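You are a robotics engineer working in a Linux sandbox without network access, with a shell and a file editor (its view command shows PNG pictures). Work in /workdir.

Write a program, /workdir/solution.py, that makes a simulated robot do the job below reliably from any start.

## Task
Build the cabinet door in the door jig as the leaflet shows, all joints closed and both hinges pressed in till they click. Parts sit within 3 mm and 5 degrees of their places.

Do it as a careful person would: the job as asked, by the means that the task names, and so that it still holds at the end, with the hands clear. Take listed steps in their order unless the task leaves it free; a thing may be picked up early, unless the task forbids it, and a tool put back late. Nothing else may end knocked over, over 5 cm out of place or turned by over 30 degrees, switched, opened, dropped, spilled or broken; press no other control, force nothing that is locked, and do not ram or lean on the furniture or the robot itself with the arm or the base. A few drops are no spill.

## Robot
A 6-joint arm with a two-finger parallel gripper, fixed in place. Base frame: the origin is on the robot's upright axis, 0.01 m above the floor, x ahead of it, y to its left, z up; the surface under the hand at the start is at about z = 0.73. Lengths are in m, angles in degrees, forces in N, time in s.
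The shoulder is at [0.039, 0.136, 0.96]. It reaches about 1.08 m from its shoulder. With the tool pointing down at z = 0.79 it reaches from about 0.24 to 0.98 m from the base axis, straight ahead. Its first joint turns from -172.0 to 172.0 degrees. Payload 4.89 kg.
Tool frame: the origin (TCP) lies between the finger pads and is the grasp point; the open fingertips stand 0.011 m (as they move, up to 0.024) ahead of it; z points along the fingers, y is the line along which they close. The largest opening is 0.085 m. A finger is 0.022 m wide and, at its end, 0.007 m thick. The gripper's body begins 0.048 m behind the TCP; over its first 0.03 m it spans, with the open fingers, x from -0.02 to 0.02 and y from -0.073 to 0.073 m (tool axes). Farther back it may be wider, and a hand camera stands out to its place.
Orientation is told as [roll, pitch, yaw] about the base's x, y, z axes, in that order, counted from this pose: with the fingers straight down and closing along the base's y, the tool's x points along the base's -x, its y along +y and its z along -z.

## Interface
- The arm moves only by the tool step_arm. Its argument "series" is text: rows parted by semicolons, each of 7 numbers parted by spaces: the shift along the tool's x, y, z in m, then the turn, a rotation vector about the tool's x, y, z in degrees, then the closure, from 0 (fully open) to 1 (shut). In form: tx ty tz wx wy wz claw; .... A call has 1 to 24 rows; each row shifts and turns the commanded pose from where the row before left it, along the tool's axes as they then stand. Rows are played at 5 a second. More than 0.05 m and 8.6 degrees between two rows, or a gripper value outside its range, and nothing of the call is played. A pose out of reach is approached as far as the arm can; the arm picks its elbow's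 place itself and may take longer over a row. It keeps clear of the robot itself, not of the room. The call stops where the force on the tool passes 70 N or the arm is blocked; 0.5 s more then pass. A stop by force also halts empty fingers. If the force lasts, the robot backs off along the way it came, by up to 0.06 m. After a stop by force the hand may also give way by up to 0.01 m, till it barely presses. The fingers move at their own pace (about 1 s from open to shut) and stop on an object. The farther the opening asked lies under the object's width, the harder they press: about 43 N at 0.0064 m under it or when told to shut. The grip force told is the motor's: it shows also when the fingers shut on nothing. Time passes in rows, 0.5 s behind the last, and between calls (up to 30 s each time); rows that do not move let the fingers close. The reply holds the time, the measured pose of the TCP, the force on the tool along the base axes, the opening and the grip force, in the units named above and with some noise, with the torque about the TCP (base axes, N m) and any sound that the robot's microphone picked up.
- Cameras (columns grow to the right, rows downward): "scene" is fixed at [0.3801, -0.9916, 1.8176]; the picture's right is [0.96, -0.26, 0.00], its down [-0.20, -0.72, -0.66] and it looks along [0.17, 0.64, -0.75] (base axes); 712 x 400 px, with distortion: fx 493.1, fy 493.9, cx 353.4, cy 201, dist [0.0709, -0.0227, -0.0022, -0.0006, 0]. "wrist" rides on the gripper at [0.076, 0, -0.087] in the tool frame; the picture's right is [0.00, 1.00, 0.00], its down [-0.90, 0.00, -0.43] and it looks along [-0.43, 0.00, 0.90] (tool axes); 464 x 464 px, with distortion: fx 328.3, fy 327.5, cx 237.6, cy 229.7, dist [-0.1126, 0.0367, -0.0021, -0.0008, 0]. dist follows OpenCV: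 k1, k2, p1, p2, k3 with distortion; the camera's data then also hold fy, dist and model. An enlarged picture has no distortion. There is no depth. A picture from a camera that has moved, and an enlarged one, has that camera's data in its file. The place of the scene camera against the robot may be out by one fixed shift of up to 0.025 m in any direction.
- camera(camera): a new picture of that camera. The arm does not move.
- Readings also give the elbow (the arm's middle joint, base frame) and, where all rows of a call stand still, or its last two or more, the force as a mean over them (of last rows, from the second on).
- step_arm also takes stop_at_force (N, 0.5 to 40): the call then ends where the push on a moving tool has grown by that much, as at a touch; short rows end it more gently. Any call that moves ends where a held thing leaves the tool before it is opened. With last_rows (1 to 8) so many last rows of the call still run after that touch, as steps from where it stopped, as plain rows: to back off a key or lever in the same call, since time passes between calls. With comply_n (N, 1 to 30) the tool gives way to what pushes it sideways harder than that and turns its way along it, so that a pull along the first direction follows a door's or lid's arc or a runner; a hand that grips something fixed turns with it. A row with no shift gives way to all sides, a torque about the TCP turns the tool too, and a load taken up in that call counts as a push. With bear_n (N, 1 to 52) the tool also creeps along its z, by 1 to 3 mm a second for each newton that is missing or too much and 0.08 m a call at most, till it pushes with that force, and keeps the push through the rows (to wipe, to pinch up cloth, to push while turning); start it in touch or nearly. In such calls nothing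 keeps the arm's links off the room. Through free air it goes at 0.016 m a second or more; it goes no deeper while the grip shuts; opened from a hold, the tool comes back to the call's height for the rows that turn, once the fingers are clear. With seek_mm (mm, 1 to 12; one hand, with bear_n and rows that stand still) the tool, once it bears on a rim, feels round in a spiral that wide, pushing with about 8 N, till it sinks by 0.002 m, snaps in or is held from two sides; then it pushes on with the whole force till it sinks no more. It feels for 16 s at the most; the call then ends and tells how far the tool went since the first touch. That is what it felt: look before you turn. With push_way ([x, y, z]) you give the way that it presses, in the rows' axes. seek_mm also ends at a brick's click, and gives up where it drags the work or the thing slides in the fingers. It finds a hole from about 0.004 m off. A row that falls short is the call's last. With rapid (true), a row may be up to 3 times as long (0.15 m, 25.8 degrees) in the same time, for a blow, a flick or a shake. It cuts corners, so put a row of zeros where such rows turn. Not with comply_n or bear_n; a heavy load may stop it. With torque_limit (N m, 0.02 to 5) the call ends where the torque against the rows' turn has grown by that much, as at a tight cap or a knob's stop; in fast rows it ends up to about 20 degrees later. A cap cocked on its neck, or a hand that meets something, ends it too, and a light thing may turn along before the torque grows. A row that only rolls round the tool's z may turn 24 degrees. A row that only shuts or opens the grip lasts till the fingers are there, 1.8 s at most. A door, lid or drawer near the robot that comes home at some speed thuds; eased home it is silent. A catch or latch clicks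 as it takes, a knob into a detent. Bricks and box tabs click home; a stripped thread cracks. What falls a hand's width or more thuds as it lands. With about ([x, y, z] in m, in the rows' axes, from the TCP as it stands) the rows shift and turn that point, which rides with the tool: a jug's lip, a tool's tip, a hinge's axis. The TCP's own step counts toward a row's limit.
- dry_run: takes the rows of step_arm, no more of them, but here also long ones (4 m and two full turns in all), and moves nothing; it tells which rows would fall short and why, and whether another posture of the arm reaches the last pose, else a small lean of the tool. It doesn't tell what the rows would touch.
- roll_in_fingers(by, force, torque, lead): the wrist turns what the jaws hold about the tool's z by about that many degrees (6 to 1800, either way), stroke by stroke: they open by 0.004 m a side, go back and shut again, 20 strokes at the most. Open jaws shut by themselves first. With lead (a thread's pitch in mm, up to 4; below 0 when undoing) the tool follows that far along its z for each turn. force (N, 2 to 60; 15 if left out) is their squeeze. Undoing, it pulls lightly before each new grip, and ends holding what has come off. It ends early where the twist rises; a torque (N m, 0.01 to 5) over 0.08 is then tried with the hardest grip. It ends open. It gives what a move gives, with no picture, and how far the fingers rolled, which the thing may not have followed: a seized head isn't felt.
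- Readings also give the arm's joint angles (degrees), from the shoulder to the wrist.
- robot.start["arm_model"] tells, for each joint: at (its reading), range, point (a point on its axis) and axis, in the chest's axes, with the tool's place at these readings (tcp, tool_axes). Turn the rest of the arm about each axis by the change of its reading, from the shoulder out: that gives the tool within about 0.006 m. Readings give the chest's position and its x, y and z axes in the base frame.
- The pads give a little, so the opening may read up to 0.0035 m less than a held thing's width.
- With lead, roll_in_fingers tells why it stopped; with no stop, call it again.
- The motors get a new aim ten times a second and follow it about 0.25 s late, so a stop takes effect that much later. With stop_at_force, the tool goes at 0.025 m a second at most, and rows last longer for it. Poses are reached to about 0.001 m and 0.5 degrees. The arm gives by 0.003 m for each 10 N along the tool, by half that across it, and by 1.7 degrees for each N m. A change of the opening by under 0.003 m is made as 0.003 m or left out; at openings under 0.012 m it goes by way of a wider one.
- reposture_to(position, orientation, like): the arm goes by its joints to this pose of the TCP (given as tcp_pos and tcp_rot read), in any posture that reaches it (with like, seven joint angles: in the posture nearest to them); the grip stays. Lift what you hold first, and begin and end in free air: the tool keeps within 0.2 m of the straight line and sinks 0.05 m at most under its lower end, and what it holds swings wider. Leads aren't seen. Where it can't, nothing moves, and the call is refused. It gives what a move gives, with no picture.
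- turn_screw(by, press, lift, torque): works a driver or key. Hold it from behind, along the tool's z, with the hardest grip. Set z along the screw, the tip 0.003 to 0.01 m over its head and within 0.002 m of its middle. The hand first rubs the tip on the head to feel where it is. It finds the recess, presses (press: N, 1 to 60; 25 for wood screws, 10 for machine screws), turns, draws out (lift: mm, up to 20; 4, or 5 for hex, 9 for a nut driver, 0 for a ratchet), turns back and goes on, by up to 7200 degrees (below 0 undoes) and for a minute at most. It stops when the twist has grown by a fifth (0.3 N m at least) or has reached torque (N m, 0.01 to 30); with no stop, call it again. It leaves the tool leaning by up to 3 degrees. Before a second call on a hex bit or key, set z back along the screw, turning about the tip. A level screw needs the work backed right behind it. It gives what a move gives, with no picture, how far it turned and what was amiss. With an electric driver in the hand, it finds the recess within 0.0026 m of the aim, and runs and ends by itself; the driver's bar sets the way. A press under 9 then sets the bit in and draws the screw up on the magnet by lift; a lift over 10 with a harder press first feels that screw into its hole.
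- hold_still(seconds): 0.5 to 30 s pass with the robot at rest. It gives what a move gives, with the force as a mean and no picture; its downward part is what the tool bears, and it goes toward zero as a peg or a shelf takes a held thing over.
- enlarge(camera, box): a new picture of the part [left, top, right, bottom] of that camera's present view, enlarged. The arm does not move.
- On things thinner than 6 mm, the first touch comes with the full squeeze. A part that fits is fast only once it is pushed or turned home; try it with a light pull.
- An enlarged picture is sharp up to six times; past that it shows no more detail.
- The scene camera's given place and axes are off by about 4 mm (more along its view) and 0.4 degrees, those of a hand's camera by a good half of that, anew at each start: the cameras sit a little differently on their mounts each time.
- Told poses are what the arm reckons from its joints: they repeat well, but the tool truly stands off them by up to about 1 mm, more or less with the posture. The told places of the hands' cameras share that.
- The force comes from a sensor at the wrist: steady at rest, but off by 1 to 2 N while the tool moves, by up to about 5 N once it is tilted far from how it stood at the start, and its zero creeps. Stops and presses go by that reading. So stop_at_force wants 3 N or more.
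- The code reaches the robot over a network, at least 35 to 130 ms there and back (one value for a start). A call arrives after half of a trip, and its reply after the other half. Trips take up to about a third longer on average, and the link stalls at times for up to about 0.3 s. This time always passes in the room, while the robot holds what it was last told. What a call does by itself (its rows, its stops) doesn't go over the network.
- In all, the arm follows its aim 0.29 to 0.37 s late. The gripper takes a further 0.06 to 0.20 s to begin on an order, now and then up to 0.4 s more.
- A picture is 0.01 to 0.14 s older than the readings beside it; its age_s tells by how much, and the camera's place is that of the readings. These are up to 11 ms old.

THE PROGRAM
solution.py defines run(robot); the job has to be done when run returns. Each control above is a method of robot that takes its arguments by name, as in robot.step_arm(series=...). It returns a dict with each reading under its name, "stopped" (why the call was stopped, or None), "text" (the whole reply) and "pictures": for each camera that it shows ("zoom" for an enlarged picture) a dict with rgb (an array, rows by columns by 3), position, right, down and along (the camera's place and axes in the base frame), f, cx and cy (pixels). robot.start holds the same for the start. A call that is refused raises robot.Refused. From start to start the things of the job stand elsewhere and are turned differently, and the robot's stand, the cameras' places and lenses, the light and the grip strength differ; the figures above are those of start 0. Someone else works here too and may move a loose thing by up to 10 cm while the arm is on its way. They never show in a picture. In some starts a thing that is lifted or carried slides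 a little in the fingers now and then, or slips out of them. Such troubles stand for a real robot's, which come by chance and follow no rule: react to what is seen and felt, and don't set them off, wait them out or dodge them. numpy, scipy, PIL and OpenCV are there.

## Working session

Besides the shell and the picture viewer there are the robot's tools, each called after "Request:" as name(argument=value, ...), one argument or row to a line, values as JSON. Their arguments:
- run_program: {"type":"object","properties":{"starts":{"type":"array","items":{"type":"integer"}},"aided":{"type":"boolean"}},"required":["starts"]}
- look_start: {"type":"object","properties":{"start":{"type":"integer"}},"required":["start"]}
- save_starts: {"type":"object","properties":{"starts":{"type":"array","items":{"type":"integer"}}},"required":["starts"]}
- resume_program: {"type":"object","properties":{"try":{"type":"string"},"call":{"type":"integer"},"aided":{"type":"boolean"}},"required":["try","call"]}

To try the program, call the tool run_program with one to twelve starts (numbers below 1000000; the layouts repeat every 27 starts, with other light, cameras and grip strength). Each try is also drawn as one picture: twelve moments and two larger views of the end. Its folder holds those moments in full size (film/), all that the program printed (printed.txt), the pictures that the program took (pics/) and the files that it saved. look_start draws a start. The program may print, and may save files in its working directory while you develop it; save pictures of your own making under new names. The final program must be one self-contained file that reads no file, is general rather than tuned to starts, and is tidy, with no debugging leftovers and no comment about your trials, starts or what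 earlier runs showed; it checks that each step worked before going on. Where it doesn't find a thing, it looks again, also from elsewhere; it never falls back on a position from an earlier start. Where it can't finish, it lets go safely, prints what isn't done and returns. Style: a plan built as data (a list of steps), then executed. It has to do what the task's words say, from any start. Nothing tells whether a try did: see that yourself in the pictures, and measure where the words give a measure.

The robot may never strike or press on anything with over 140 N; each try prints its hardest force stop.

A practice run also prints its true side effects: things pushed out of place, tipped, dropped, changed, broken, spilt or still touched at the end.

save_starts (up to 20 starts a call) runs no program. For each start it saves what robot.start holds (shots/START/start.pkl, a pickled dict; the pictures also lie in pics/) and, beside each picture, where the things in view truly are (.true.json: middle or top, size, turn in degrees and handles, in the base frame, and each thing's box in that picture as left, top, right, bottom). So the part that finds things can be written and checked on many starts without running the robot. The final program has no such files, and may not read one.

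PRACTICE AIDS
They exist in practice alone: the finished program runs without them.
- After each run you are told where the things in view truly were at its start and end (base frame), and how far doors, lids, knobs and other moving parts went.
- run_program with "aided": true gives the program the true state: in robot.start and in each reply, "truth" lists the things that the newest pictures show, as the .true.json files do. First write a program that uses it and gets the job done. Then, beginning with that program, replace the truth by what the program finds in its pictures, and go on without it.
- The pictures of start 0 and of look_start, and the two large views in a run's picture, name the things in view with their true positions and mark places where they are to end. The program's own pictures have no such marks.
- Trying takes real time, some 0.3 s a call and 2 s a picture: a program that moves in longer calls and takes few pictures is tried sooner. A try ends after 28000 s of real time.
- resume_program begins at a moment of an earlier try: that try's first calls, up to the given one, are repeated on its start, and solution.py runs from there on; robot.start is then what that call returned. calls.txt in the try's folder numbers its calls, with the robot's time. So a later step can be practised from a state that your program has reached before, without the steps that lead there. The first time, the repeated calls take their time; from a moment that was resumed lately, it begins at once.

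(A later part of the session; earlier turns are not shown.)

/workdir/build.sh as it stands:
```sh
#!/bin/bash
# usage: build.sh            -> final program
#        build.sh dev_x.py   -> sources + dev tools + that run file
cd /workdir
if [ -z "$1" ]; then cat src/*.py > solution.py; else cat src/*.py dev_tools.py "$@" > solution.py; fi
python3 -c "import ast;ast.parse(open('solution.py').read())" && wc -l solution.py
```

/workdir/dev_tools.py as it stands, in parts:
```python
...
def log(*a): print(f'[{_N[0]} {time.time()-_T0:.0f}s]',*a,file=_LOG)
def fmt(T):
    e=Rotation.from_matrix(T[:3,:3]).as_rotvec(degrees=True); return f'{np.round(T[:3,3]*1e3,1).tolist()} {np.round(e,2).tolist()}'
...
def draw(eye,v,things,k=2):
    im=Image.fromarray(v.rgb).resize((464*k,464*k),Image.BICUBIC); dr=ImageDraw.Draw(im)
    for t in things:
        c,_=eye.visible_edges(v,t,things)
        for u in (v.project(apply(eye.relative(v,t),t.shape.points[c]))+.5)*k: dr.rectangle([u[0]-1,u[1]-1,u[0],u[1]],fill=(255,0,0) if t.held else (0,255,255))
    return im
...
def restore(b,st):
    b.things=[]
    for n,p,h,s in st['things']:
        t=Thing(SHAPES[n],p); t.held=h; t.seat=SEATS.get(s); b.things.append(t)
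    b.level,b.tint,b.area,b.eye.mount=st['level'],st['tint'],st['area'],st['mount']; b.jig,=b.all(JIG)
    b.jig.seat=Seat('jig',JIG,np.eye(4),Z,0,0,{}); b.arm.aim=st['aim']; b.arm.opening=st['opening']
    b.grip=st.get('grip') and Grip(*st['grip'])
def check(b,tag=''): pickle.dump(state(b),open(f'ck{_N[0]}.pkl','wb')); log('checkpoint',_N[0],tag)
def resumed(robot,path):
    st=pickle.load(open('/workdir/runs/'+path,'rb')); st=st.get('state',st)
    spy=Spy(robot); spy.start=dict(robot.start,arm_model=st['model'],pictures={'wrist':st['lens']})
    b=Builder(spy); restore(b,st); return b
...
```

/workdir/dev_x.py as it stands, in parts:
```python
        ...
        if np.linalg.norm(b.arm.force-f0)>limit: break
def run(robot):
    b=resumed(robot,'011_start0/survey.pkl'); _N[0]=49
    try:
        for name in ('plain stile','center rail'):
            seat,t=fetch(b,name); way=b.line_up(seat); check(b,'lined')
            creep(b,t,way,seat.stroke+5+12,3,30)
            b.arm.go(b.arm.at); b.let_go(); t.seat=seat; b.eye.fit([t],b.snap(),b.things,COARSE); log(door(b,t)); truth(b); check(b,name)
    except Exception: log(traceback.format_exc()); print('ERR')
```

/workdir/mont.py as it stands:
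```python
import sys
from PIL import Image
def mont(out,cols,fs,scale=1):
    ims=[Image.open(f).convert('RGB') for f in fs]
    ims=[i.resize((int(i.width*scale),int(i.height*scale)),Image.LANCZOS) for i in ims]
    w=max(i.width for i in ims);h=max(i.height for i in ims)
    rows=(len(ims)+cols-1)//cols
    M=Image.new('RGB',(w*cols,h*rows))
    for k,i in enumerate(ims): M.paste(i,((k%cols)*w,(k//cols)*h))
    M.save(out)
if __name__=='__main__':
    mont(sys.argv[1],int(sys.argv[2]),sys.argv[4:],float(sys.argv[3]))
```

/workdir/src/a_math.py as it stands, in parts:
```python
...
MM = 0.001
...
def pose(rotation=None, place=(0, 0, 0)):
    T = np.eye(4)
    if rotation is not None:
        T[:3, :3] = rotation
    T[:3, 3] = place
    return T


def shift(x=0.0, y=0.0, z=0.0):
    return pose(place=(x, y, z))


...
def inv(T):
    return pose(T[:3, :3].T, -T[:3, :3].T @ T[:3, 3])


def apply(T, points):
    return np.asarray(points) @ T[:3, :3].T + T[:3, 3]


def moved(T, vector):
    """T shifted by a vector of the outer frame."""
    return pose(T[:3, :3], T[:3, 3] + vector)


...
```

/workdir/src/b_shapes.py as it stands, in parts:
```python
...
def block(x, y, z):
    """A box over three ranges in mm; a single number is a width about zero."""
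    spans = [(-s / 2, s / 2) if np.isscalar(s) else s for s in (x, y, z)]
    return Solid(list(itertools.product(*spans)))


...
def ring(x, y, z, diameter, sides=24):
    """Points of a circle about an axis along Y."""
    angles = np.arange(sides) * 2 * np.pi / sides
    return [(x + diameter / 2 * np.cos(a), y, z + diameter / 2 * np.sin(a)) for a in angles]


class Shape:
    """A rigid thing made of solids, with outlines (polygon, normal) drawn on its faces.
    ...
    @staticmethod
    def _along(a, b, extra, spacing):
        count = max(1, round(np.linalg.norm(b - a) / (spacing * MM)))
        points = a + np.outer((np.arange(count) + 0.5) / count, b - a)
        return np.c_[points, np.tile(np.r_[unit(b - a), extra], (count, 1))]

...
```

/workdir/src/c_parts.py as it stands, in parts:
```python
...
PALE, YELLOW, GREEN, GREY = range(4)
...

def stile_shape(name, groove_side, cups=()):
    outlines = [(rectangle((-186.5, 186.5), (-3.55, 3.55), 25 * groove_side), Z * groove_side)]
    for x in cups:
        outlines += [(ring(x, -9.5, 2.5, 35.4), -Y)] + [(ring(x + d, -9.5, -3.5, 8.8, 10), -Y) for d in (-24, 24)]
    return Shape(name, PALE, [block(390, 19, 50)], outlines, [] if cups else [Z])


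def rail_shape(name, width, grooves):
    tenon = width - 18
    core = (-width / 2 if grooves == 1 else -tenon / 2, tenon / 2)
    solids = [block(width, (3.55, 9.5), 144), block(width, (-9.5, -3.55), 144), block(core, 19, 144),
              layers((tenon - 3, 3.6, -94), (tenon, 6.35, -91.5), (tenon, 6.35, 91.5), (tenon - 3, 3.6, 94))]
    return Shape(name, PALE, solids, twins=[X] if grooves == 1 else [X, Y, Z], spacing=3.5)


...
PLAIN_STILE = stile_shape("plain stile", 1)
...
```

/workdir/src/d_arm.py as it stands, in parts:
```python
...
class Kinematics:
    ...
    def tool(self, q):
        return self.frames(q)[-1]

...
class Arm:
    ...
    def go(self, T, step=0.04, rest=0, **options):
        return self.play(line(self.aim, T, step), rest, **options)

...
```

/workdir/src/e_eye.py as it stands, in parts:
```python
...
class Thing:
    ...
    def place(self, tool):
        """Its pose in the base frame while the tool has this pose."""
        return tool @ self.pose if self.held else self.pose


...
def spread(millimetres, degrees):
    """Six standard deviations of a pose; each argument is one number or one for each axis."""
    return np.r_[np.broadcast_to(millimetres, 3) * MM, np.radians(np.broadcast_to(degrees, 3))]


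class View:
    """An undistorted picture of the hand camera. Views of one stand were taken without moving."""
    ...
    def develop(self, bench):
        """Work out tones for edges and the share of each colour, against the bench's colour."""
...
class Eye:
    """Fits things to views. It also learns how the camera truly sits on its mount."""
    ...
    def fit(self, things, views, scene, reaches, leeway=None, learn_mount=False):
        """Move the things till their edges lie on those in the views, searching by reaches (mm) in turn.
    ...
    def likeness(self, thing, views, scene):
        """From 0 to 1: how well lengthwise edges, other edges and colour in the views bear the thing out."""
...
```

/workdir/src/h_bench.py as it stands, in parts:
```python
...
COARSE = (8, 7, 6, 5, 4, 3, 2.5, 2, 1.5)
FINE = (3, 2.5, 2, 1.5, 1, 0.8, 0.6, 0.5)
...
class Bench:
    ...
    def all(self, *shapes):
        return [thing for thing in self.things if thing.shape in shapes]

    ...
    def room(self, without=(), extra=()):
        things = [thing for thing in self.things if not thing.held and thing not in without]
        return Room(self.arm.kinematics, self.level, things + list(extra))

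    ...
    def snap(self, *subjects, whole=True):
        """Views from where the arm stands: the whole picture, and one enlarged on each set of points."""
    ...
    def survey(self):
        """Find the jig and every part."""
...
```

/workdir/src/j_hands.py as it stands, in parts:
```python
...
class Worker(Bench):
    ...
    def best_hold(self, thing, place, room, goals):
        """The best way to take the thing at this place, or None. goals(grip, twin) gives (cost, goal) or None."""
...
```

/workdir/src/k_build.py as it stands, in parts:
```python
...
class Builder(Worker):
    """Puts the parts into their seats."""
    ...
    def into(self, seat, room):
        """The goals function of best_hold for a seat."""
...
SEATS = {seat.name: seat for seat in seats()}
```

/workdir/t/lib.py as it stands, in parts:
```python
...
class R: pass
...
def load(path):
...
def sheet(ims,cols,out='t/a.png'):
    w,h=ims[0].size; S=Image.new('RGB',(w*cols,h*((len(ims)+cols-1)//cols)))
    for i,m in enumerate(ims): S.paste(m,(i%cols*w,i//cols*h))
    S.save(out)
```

```bash
cd /workdir && cat runs/013_start0/log.txt
```

```text
[49 0s] plain stile [np.float64(0.0)]
[54 4s] hold [0.0, 0.0, 27.3] [0.0, 180.0, 0.0] 0.037000000000000005 0.0
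[61 13s] taken 0.0189 43.0
[65 21s]    fit plain stile [0.7, -0.2, -3.4] [0.03, 1.01, -0.02] 0.62
[65 21s]    fit door jig [-0.1, 0.1, -0.1] [0.12, 0.07, -0.06] 0.39
[70 27s]    fit plain stile [-0.0, 0.0, -0.1] [-0.01, 0.09, -0.0] 0.62
[70 27s]    fit door jig [0.1, -0.3, 0.0] [0.01, -0.02, 0.0] 0.27
[72 30s] checkpoint 72 lined
[73 31s]    [0.0, -0.2, 55.0] [0.01, -0.37, 0.02] [-0.4, 0.0, -2.4]
[74 32s]    [0.4, 0.1, 52.5] [0.01, -0.07, 0.01] [1.0, 0.1, -1.2]
[75 33s]    [0.9, -0.1, 49.8] [0.01, 0.23, 0.01] [3.9, 1.3, 0.3]
[76 34s]    [0.9, -0.1, 47.1] [0.01, 0.33, 0.01] [3.8, 0.7, 0.9]
[77 35s]    [1.3, -0.0, 44.3] [0.01, 0.33, 0.01] [5.2, 1.8, 1.5]
[78 36s]    [1.7, -0.0, 41.7] [0.01, 0.23, 0.01] [7.1, 1.0, 1.4]
[79 38s]    [1.2, -0.2, 38.6] [0.01, 0.13, 0.01] [5.1, 0.7, 2.0]
[80 39s]    [1.2, -0.2, 38.6] [-0.09, 0.13, 0.01] [2.9, -2.2, 8.2]
[81 40s]    [1.2, -0.2, 38.6] [0.01, 0.03, 0.01] [3.1, -1.0, 13.6]
[82 41s]    [1.3, -0.2, 38.6] [0.11, -0.07, 0.02] [2.4, -3.2, 20.6]
[83 42s]    [1.8, 0.0, 38.2] [0.11, -0.37, 0.02] [4.2, -5.3, 25.4]
[84 44s]    [1.9, 0.2, 38.2] [0.21, -0.47, 0.02] [3.0, -7.4, 32.2]
[88 48s]    fit plain stile [0.1, -1.4, -11.2] [-4.31, 0.71, 0.05] 0.61
[88 48s] [2.1, -1.1, 26.9] [-4.1, 0.24, 0.05]
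[88 48s]    true plain stile [0.3, 0.1, 24.2] 93.0 0
[88 48s] checkpoint 88 plain stile
[88 49s] center rail [np.float64(4.3)]
[95 57s] hold [0.0, -28.0, -8.5] [-90.73, 90.73, 52.38] 0.058 4.3
[102 65s] taken 0.04 41.0
[106 73s]    fit center rail [0.2, -1.7, -0.0] [2.92, -0.25, 0.13] 0.70
[106 73s]    fit plain stile [-0.0, -5.8, 2.3] [2.08, -0.19, 0.12] 0.36
[112 81s]    fit center rail [-0.2, -1.2, 0.4] [0.25, -0.11, -0.1] 0.67
[112 81s]    fit plain stile [0.0, 6.6, -3.9] [1.82, -0.02, 0.02] 0.16
[114 84s] checkpoint 114 lined
[115 85s]    [2.6, 0.9, 146.6] [-0.05, 0.18, 0.26] [0.5, 0.9, -0.2]
[116 86s]    [2.4, 0.7, 144.1] [-0.05, 0.18, 0.26] [0.6, 1.5, 0.5]
[117 88s]    [2.4, 0.5, 140.2] [-0.05, 0.18, 0.26] [0.6, 1.6, 0.4]
[118 89s]    [2.2, 0.6, 137.6] [0.05, 0.18, 0.26] [0.5, 1.7, 0.5]
[119 90s]    [2.0, 1.2, 135.8] [0.35, 0.29, 0.33] [-0.3, 2.3, 3.5]
[120 92s]    [1.8, 0.4, 131.0] [-0.15, 0.24, 0.25] [-0.2, 0.6, 0.3]
[121 93s]    [2.0, 0.3, 129.2] [-0.05, 0.24, 0.25] [0.1, 0.9, 1.1]
[122 94s]    [1.7, 0.2, 125.8] [0.05, 0.23, 0.25] [-0.1, 1.0, 2.2]
[123 95s]    [1.8, 0.4, 123.0] [0.15, 0.45, 0.48] [-2.0, 1.3, 2.3]
[124 97s]    [1.4, 0.0, 122.9] [0.45, 0.12, 0.38] [-1.8, -0.0, 6.7]
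[125 98s]    [1.5, -0.1, 122.9] [0.75, -0.09, 0.35] [-2.6, -2.1, 13.9]
[126 99s]    [1.4, -0.7, 122.8] [1.15, -0.09, 0.55] [-4.9, -2.5, 20.8]
[127 100s]    [1.0, -0.6, 122.7] [1.55, -0.3, 0.51] [-4.1, -3.9, 26.5]
[131 104s]    fit center rail [0.1, 1.6, -0.3] [-1.79, 0.15, 0.08] 0.75
[131 104s] [1.2, 1.2, 122.6] [-0.14, -0.0, 0.74]
[131 104s]    true plain stile [1.2, 0.1, 24.2] 93.0 0
[131 104s]    true center rail [1.2, 0.3, 121.2] -87.0 0
[131 104s] checkpoint 131 center rail
```

```bash
cd /workdir && ls runs/013_start0/*.jpg | tr '\n' ' '; cd runs/013_start0; python3 ../../mont.py ../../t/a.png 3 0.65 v064.jpg v065.jpg v088.jpg v105.jpg v106.jpg v112.jpg
```

```text
runs/013_start0/v064.jpg runs/013_start0/v065.jpg runs/013_start0/v069.jpg runs/013_start0/v070.jpg runs/013_start0/v088.jpg runs/013_start0/v105.jpg runs/013_start0/v106.jpg runs/013_start0/v111.jpg runs/013_start0/v112.jpg runs/013_start0/v131.jpg 
```

View /workdir/t/a.png

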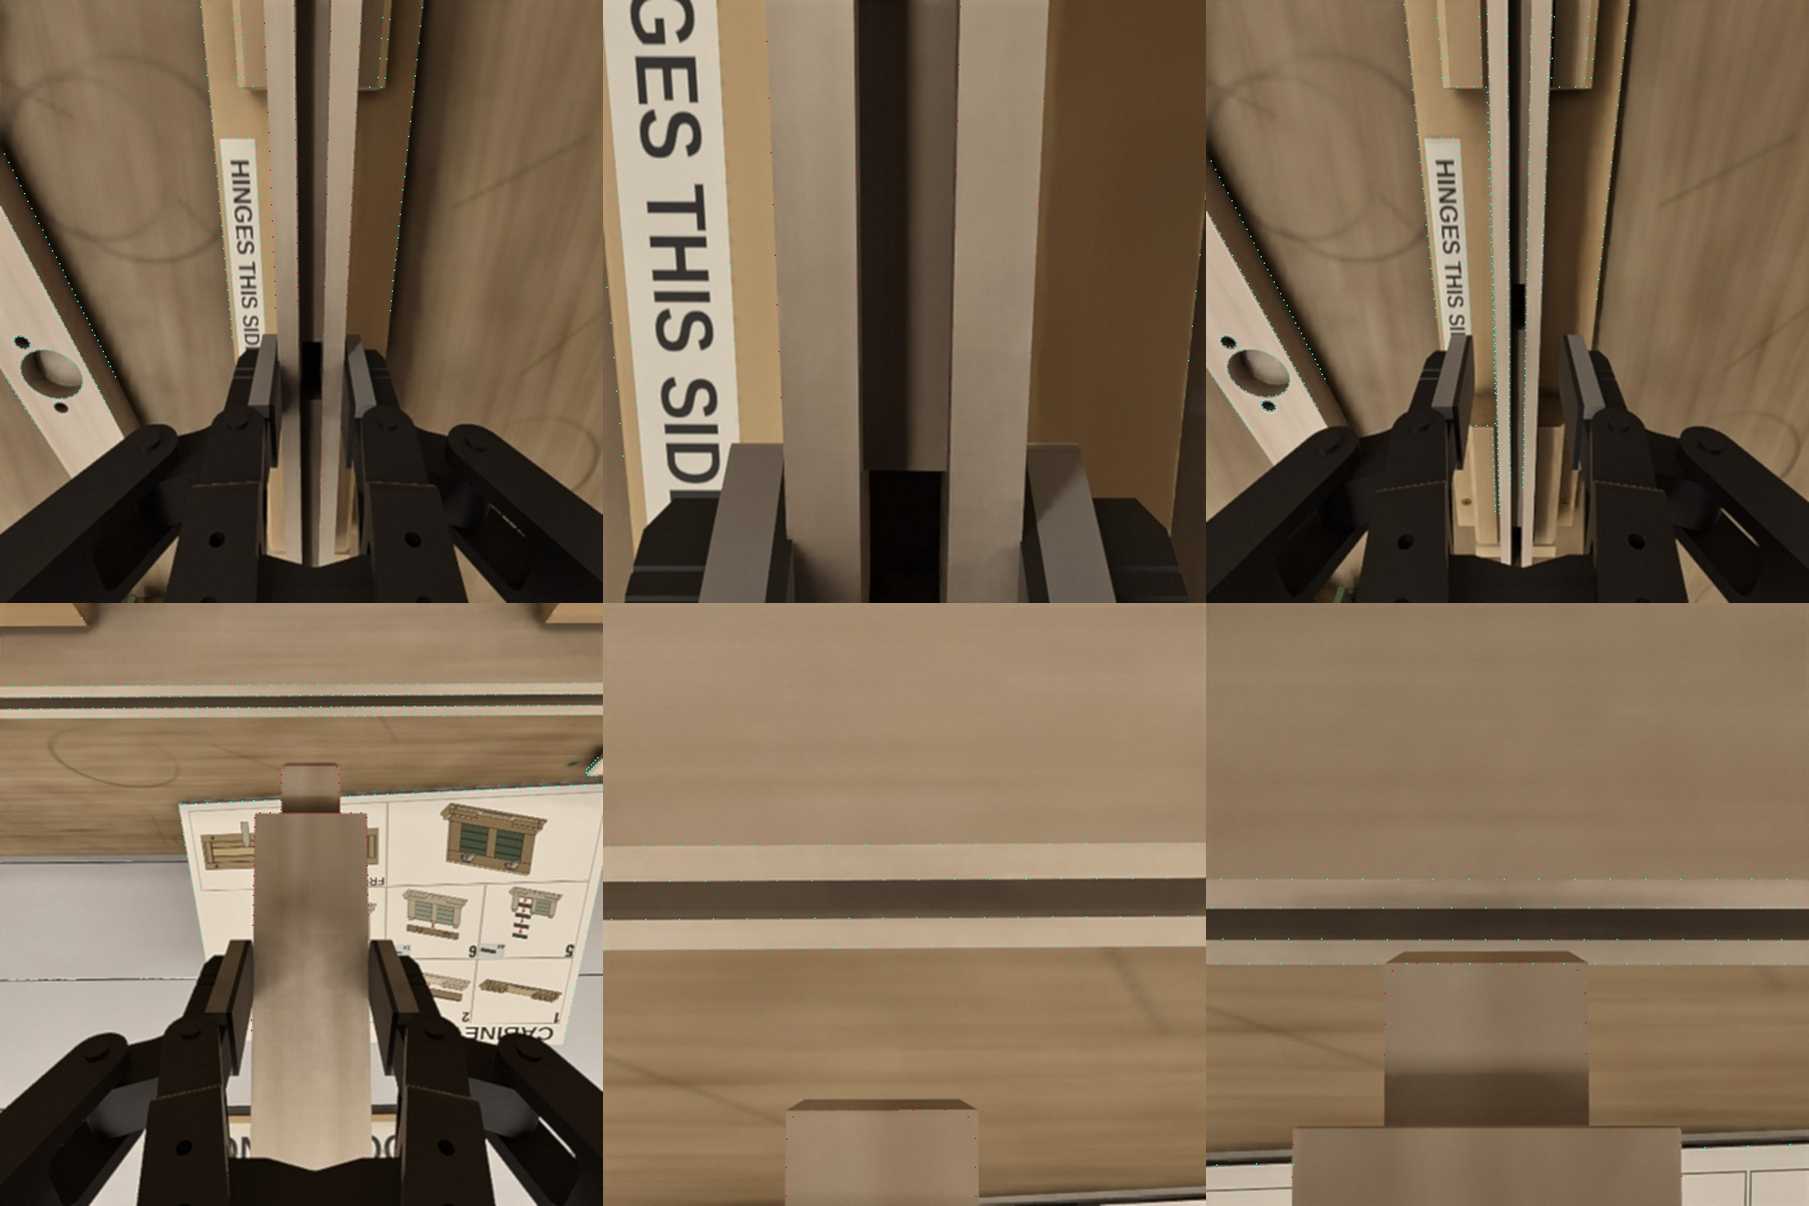

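```bash
cd /workdir && ls runs/013_start0/pics | tr '\n' ' ' | cut -c1-900; echo; cat runs/013_start0/pics/$(ls runs/013_start0/pics | grep json | tail -1) | cut -c1-400; echo; sed -n 57,63p runs/013_start0/calls.txt | cut -c1-200; python3 - <<'EOF'
p='/workdir/dev_tools.py'; s=open(p).read()
s=s.replace("def check(b,tag=''):","def keep_views(): pickle.dump(_VIEWS,open('views.pkl','wb'))\ndef check(b,tag=''):")
open(p,'w').write(s)
EOF
```

```text
062_zoom.json 062_zoom.png 064_zoom.json 064_zoom.png 065_zoom.json 065_zoom.png 067_zoom.json 067_zoom.png 071_zoom.json 071_zoom.png 080_zoom.json 080_zoom.png 081_zoom.json 081_zoom.png 086_zoom.json 086_zoom.png 087_zoom.json 087_zoom.png 108_zoom.json 108_zoom.png 111_zoom.json 111_zoom.png 112_zoom.json 112_zoom.png 115_zoom.json 115_zoom.png 116_zoom.json 116_zoom.png 119_zoom.json 119_zoom.png 128_zoom.json 128_zoom.png 129_zoom.json 129_zoom.png 135_zoom.json 135_zoom.png 136_zoom.json 136_zoom.png 157_zoom.json 157_zoom.png 

{"position": [0.5756, -0.1174, 0.8652], "right": [-0.0601, 0.9982, 0.0029], "down": [0.1082, 0.0036, 0.9941], "along": [0.9923, 0.0601, -0.1082], "f": 300.2, "cx": 237.0, "cy": 227.8, "age_s": 0.084}

57 107.9 s enlarge
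58 108.9 s step_arm
59 111.5 s step_arm
60 113.3 s step_arm
61 115.3 s step_arm
62 121.0 s step_arm
63 123.0 s step_arm
```

```bash
cd /workdir && python3 - <<'EOF'
p='src/c_parts.py'; s=open(p).read()
a=s.index('def stile_shape'); e=s.index('def rail_shape')
s=s[:a]+'''def stile_shape(name, groove_side, cups=()):
    """Two walls and, between them, the back, the groove's floor from mortise to mortise and the ends."""
    core = [(390, (-25, 1))] + [(np.multiply(x, end), z) for end in (1, -1)
                                for x, z in (((11.5, 153.5), (1, 16)), ((186.5, 195), (1, 25)))]
    solids = [block(390, (3.55, 9.5), 50), block(390, (-9.5, -3.55), 50)]
    solids += [block(x, 7.1, np.multiply(z, groove_side)) for x, z in core]
    outlines = []
    for x in cups:
        outlines += [(ring(x, -9.5, 2.5, 35.4), -Y)] + [(ring(x + d, -9.5, -3.5, 8.8, 10), -Y) for d in (-24, 24)]
    return Shape(name, PALE, solids, outlines, [] if cups else [Z])


'''+s[e:]
open(p,'w').write(s)
p='src/b_shapes.py'; s=open(p).read()
s=s.replace('''    def _along(a, b, extra, spacing):
        count = max(1, round(np.linalg.norm(b - a) / (spacing * MM)))''','''    def _along(a, b, extra, spacing):
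        length = np.linalg.norm(b - a) / MM
        count = max(1, round(length / spacing), min(4, int(length - 3)))''')
open(p,'w').write(s)
EOF
cat >> t/lib.py <<'EOF'
import json
def picview(run,n,gap,tint,stand=0):
    j=json.load(open(f'runs/{run}/pics/{n:03d}_zoom.json')); j['rgb']=np.array(Image.open(f'runs/{run}/pics/{n:03d}_zoom.png').convert('RGB'))
    v=View(j,gap,stand); v.develop(tint); v.call=n; return v
def offline(path):
    st=pickle.load(open('runs/'+path,'rb')); st=st.get('state',st); r=R()
    r.start=dict(pickle.load(open('shots/0/start.pkl','rb')),arm_model=st['model']); b=Builder(r); restore(b,st); return b
Eye.fit=_fit
EOF
cat > t/x.py <<'EOF'
exec(open('/workdir/t/lib.py').read())
b=offline('013_start0/ck72.pkl'); t=b.held
V=[picview('013_start0',n,.0189,b.tint) for n in (80,81)]
print(fmt(t.pose), len(PLAIN_STILE.points)); P=inv(b.grip.tool); cl=np.abs(b.grip.tool[:3,1])
for dz in (0,4,8,12,16,20):
    t.pose=P@shift(z=-dz*MM)
    b.eye.fit([t],V,b.things,COARSE+FINE[4:],{t:spread(8-6.5*cl,.7+6*cl)})
    print(dz,fmt(inv(P)@t.pose),round(b.eye.likeness(t,V,b.things),2))
    if dz==12: ims=[draw(b.eye,v,[t]) for v in V]
sheet(ims,2)
EOF
python3 t/x.py
```

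```text
[-1.0, -0.1, 30.6] [0.06, -178.82, 0.36] 684
0 [1.0, -0.2, -3.4] [0.03, 1.21, -0.04] 0.62
4 [1.2, -0.2, -3.4] [0.04, 1.22, -0.04] 0.62
8 [1.0, -0.2, -3.5] [0.03, 1.28, -0.04] 0.62
12 [0.9, -0.2, -3.5] [0.04, 1.34, -0.03] 0.62
16 [0.5, -0.2, -3.6] [0.04, 1.43, -0.03] 0.62
20 [-12.6, -0.2, -3.2] [0.05, 1.37, -0.03] 0.41
```

View /workdir/t/a.png

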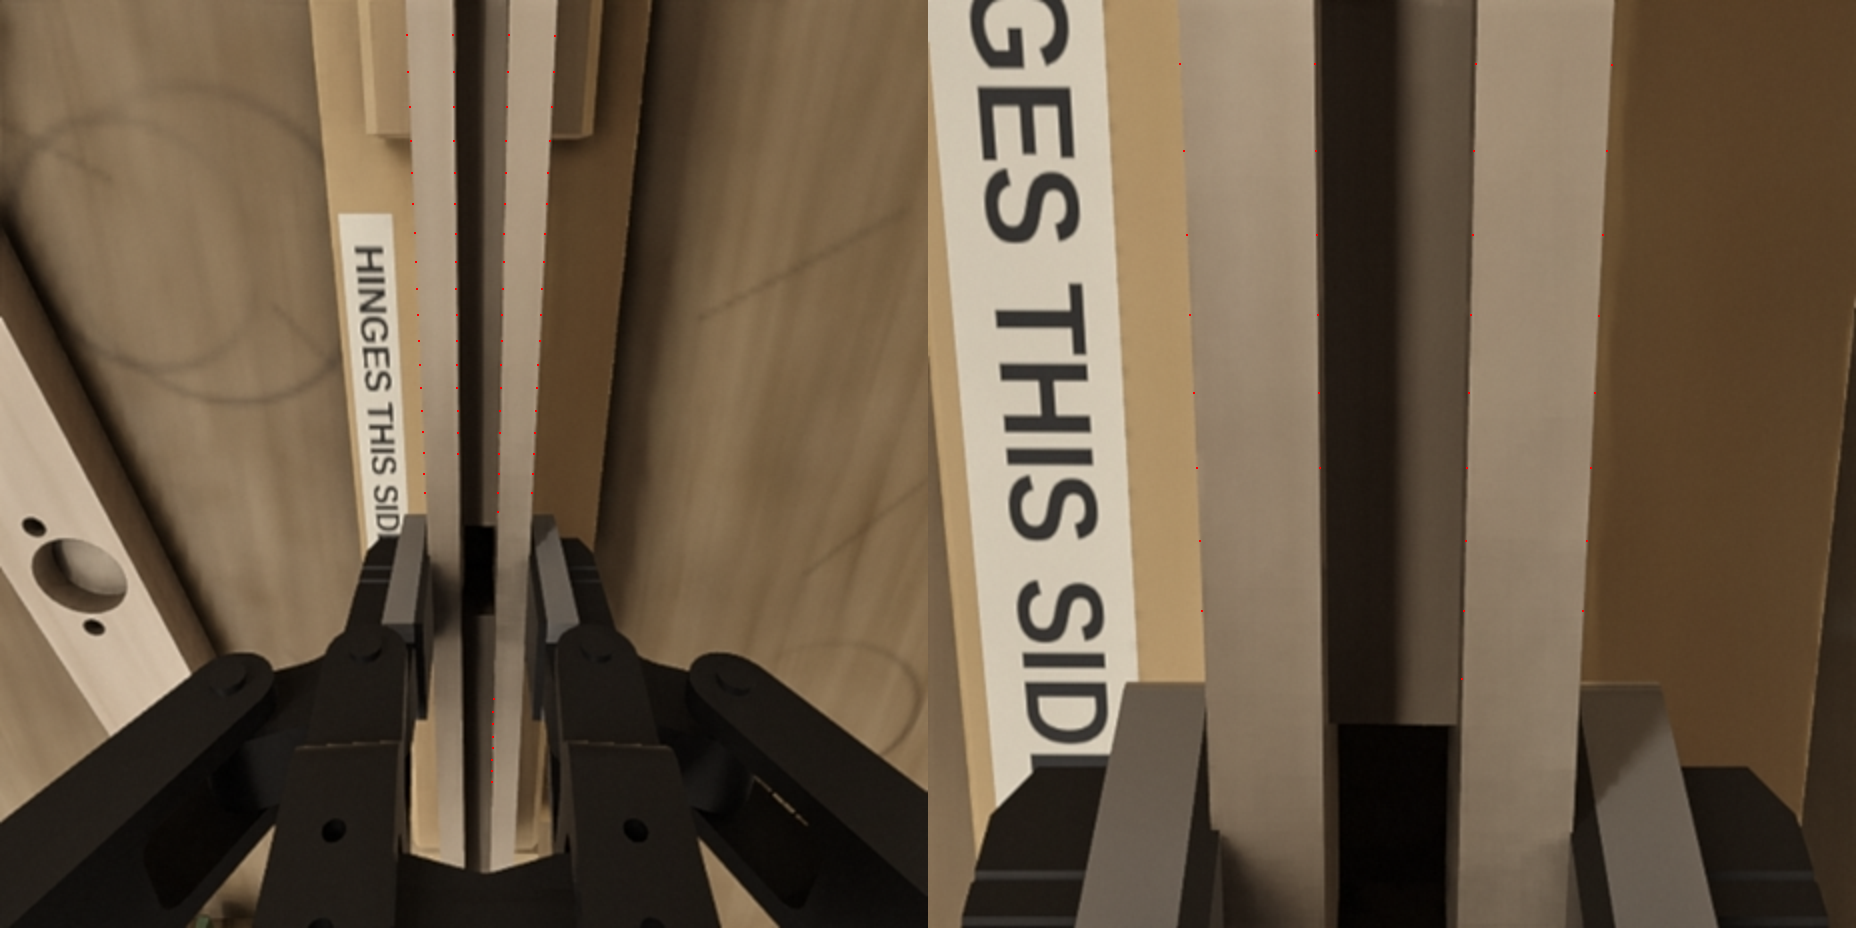

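```bash
cd /workdir && python3 - <<'EOF'
s=open('dev_x.py').read(); a=s.index('def run(')
open('dev_common.py','w').write(s[:a])
open('dev_x.py','w').write('''def probe(b,t,tag):
    P=t.pose; cl=np.abs(b.grip.tool[:3,1]); vs=b.snap(apply(b.arm.at,block((-10,45),24,(0,20)).corners))
    W=t.place(b.arm.at); b.eye.fit([t],vs,b.things,COARSE+FINE[4:],{t:spread(5-3.5*cl,.7+4*cl)})
    log(tag,'prior',fmt(W),'true',[(x['centre'],x['foot_top_z'],x['tilt']) for x in _NOW if x['name']==t.shape.name],b.arm.gap); t.pose=P
def run(robot):
    b=resumed(robot,'011_start0/survey.pkl'); _N[0]=60; b.arm.aim=b.arm.at; b.arm.opening=0
    try:
        t,=b.all(PLAIN_STILE); room=b.room(without=[t]); h=b.best_hold(t,t.pose,room,b.into(SEATS['plain stile'],room)); b.grip=h.grip
        t.pose=inv(b.arm.at)@t.pose@h.twin; t.held=True; log(fmt(t.pose),b.arm.force)
        probe(b,t,'on bench')
        for d in (.003,.01,.05,.05):
            b.arm.go(moved(b.arm.aim,d*Z),rest=2); probe(b,t,'lifted')
        b.arm.reading=b.robot.hold_still(seconds=20); probe(b,t,'later')
    except Exception: log(traceback.format_exc()); print('ERR')
''')
EOF
./build.sh dev_common.py dev_x.py
```

```text
1506 solution.py
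```

Request:
resume_program(
  try="013_start0",
  call=60,
  aided=true,
)

```text
start 0: the program ran to its end; ended at 142 s after 17 calls; force stops 0; side effects: cd stile is still touched; picture: runs/014_start0/film.png
truly, at the start (base frame, m): plain stile middle [0.677, -0.087, 0.755], turned -90.0 degrees; end rail middle [0.8, 0.35, 0.74], turned 81.0 degrees; end rail middle [0.872, 0.219, 0.74], turned 16.0 degrees; center rail middle [0.581, 0.094, 0.75], turned -166.0 degrees; door slat middle [0.554, -0.495, 0.76], turned -84.0 degrees; door slat middle [0.59, -0.492, 0.76], turned -84.0 degrees; door slat middle [0.626, -0.489, 0.76], turned -84.0 degrees; door slat middle [0.662, -0.483, 0.76], turned -84.0 degrees; door slat middle [0.698, -0.482, 0.76], turned -84.0 degrees; door slat middle [0.733, -0.474, 0.76], turned -84.0 degrees; door slat middle [0.769, -0.473, 0.76], turned -84.0 degrees; door slat middle [0.805, -0.471, 0.76], turned -84.0 degrees; hinge stile middle [0.582, -0.076, 0.74], turned -76.0 degrees; cup hinge middle [0.544, 0.377, 0.74], turned 21.0 degrees; cup hinge middle [0.65, 0.367, 0.74], turned 50.0 degrees; rail block middle [0.731, 0.209, 0.746], turned -78.0 degrees
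truly, at the end (base frame, m): plain stile middle [0.677, -0.087, 0.869], turned -90.0 degrees; end rail middle [0.8, 0.35, 0.74], turned 81.0 degrees; end rail middle [0.872, 0.219, 0.74], turned 16.0 degrees; center rail middle [0.581, 0.094, 0.75], turned -166.0 degrees; door slat middle [0.554, -0.495, 0.76], turned -84.0 degrees; door slat middle [0.59, -0.492, 0.76], turned -84.0 degrees; door slat middle [0.626, -0.489, 0.76], turned -84.0 degrees; door slat middle [0.662, -0.483, 0.76], turned -84.0 degrees; door slat middle [0.698, -0.482, 0.76], turned -84.0 degrees; door slat middle [0.733, -0.474, 0.76], turned -84.0 degrees; door slat middle [0.769, -0.473, 0.76], turned -84.0 degrees; door slat middle [0.805, -0.471, 0.76], turned -84.0 degrees; hinge stile middle [0.582, -0.076, 0.74], turned -76.0 degrees; rail block middle [0.731, 0.209, 0.746], turned -78.0 degrees; door leaflet middle [1.067, -0.007, 0.863], turned -81.0 degrees; slat block middle [0.68, -0.482, 0.741], turned -84.0 degrees
```

```bash
cd /workdir && cat runs/014_start0/log.txt
```

```text
[60 9s] [1.0, 0.2, 30.8] [0.02, -179.19, 0.64] [-0.2  0.2  0.2]
[62 10s]    fit plain stile [0.0, -0.2, 0.4] [0.14, 0.44, -0.01] 0.62
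[62 10s] on bench prior [677.9, -86.3, 756.0] [-0.07, -0.07, 90.49] true [([0.678, -0.087, 0.756], [0.73, 0.781], 0)] 0.0189
[65 13s]    fit plain stile [0.0, -0.2, 0.4] [0.14, 0.4, -0.0] 0.62
[65 13s] lifted prior [678.1, -86.0, 758.4] [0.0, 0.01, 90.49] true [([0.678, -0.087, 0.758], [0.733, 0.783], 0)] 0.0189
[68 15s]    fit plain stile [0.0, -0.2, 0.4] [0.14, 0.34, 0.0] 0.62
[68 15s] lifted prior [677.6, -86.1, 769.0] [0.0, 0.01, 90.49] true [([0.677, -0.087, 0.769], [0.743, 0.794], 0)] 0.0189
[71 17s]    fit plain stile [0.1, -0.2, 0.4] [0.12, 0.17, -0.01] 0.62
[71 17s] lifted prior [677.8, -86.1, 819.3] [0.0, 0.01, 90.49] true [([0.678, -0.087, 0.819], [0.794, 0.844], 0)] 0.0189
[74 20s]    fit plain stile [0.0, -0.2, 0.1] [0.13, 0.3, -0.02] 0.62
[74 20s] lifted prior [677.7, -85.8, 869.1] [0.0, 0.01, 90.49] true [([0.677, -0.087, 0.869], [0.844, 0.894], 0)] 0.0189
[77 35s]    fit plain stile [0.0, -0.2, 0.1] [0.11, 0.24, -0.02] 0.62
[77 35s] later prior [677.7, -85.8, 869.0] [0.0, 0.01, 90.49] true [([0.677, -0.087, 0.869], [0.844, 0.894], 0)] 0.0189
```

```bash
cd /workdir && cat build.sh && wc -l src/*.py dev_*.py t/*.py
```

```text
#!/bin/bash
# usage: build.sh            -> final program
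#        build.sh dev_x.py   -> sources + dev tools + that run file
cd /workdir
if [ -z "$1" ]; then cat src/*.py > solution.py; else cat src/*.py dev_tools.py "$@" > solution.py; fi
python3 -c "import ast;ast.parse(open('solution.py').read())" && wc -l solution.py
  101 src/a_math.py
  124 src/b_shapes.py
  116 src/c_parts.py
  171 src/d_arm.py
  208 src/e_eye.py
  111 src/f_find.py
  114 src/g_room.py
  247 src/h_bench.py
   54 src/i_grips.py
   90 src/j_hands.py
   76 src/k_build.py
   14 dev_common.py
    7 dev_survey.py
    5 dev_sweep.py
   66 dev_tools.py
   14 dev_x.py
   17 t/col.py
   14 t/cups.py
   71 t/dims.py
   17 t/f1.py
   18 t/f2.py
   18 t/f3.py
   18 t/foc.py
   36 t/lib.py
   35 t/m1.py
   16 t/m2.py
   20 t/m3.py
   10 t/x.py
 1808 total
```

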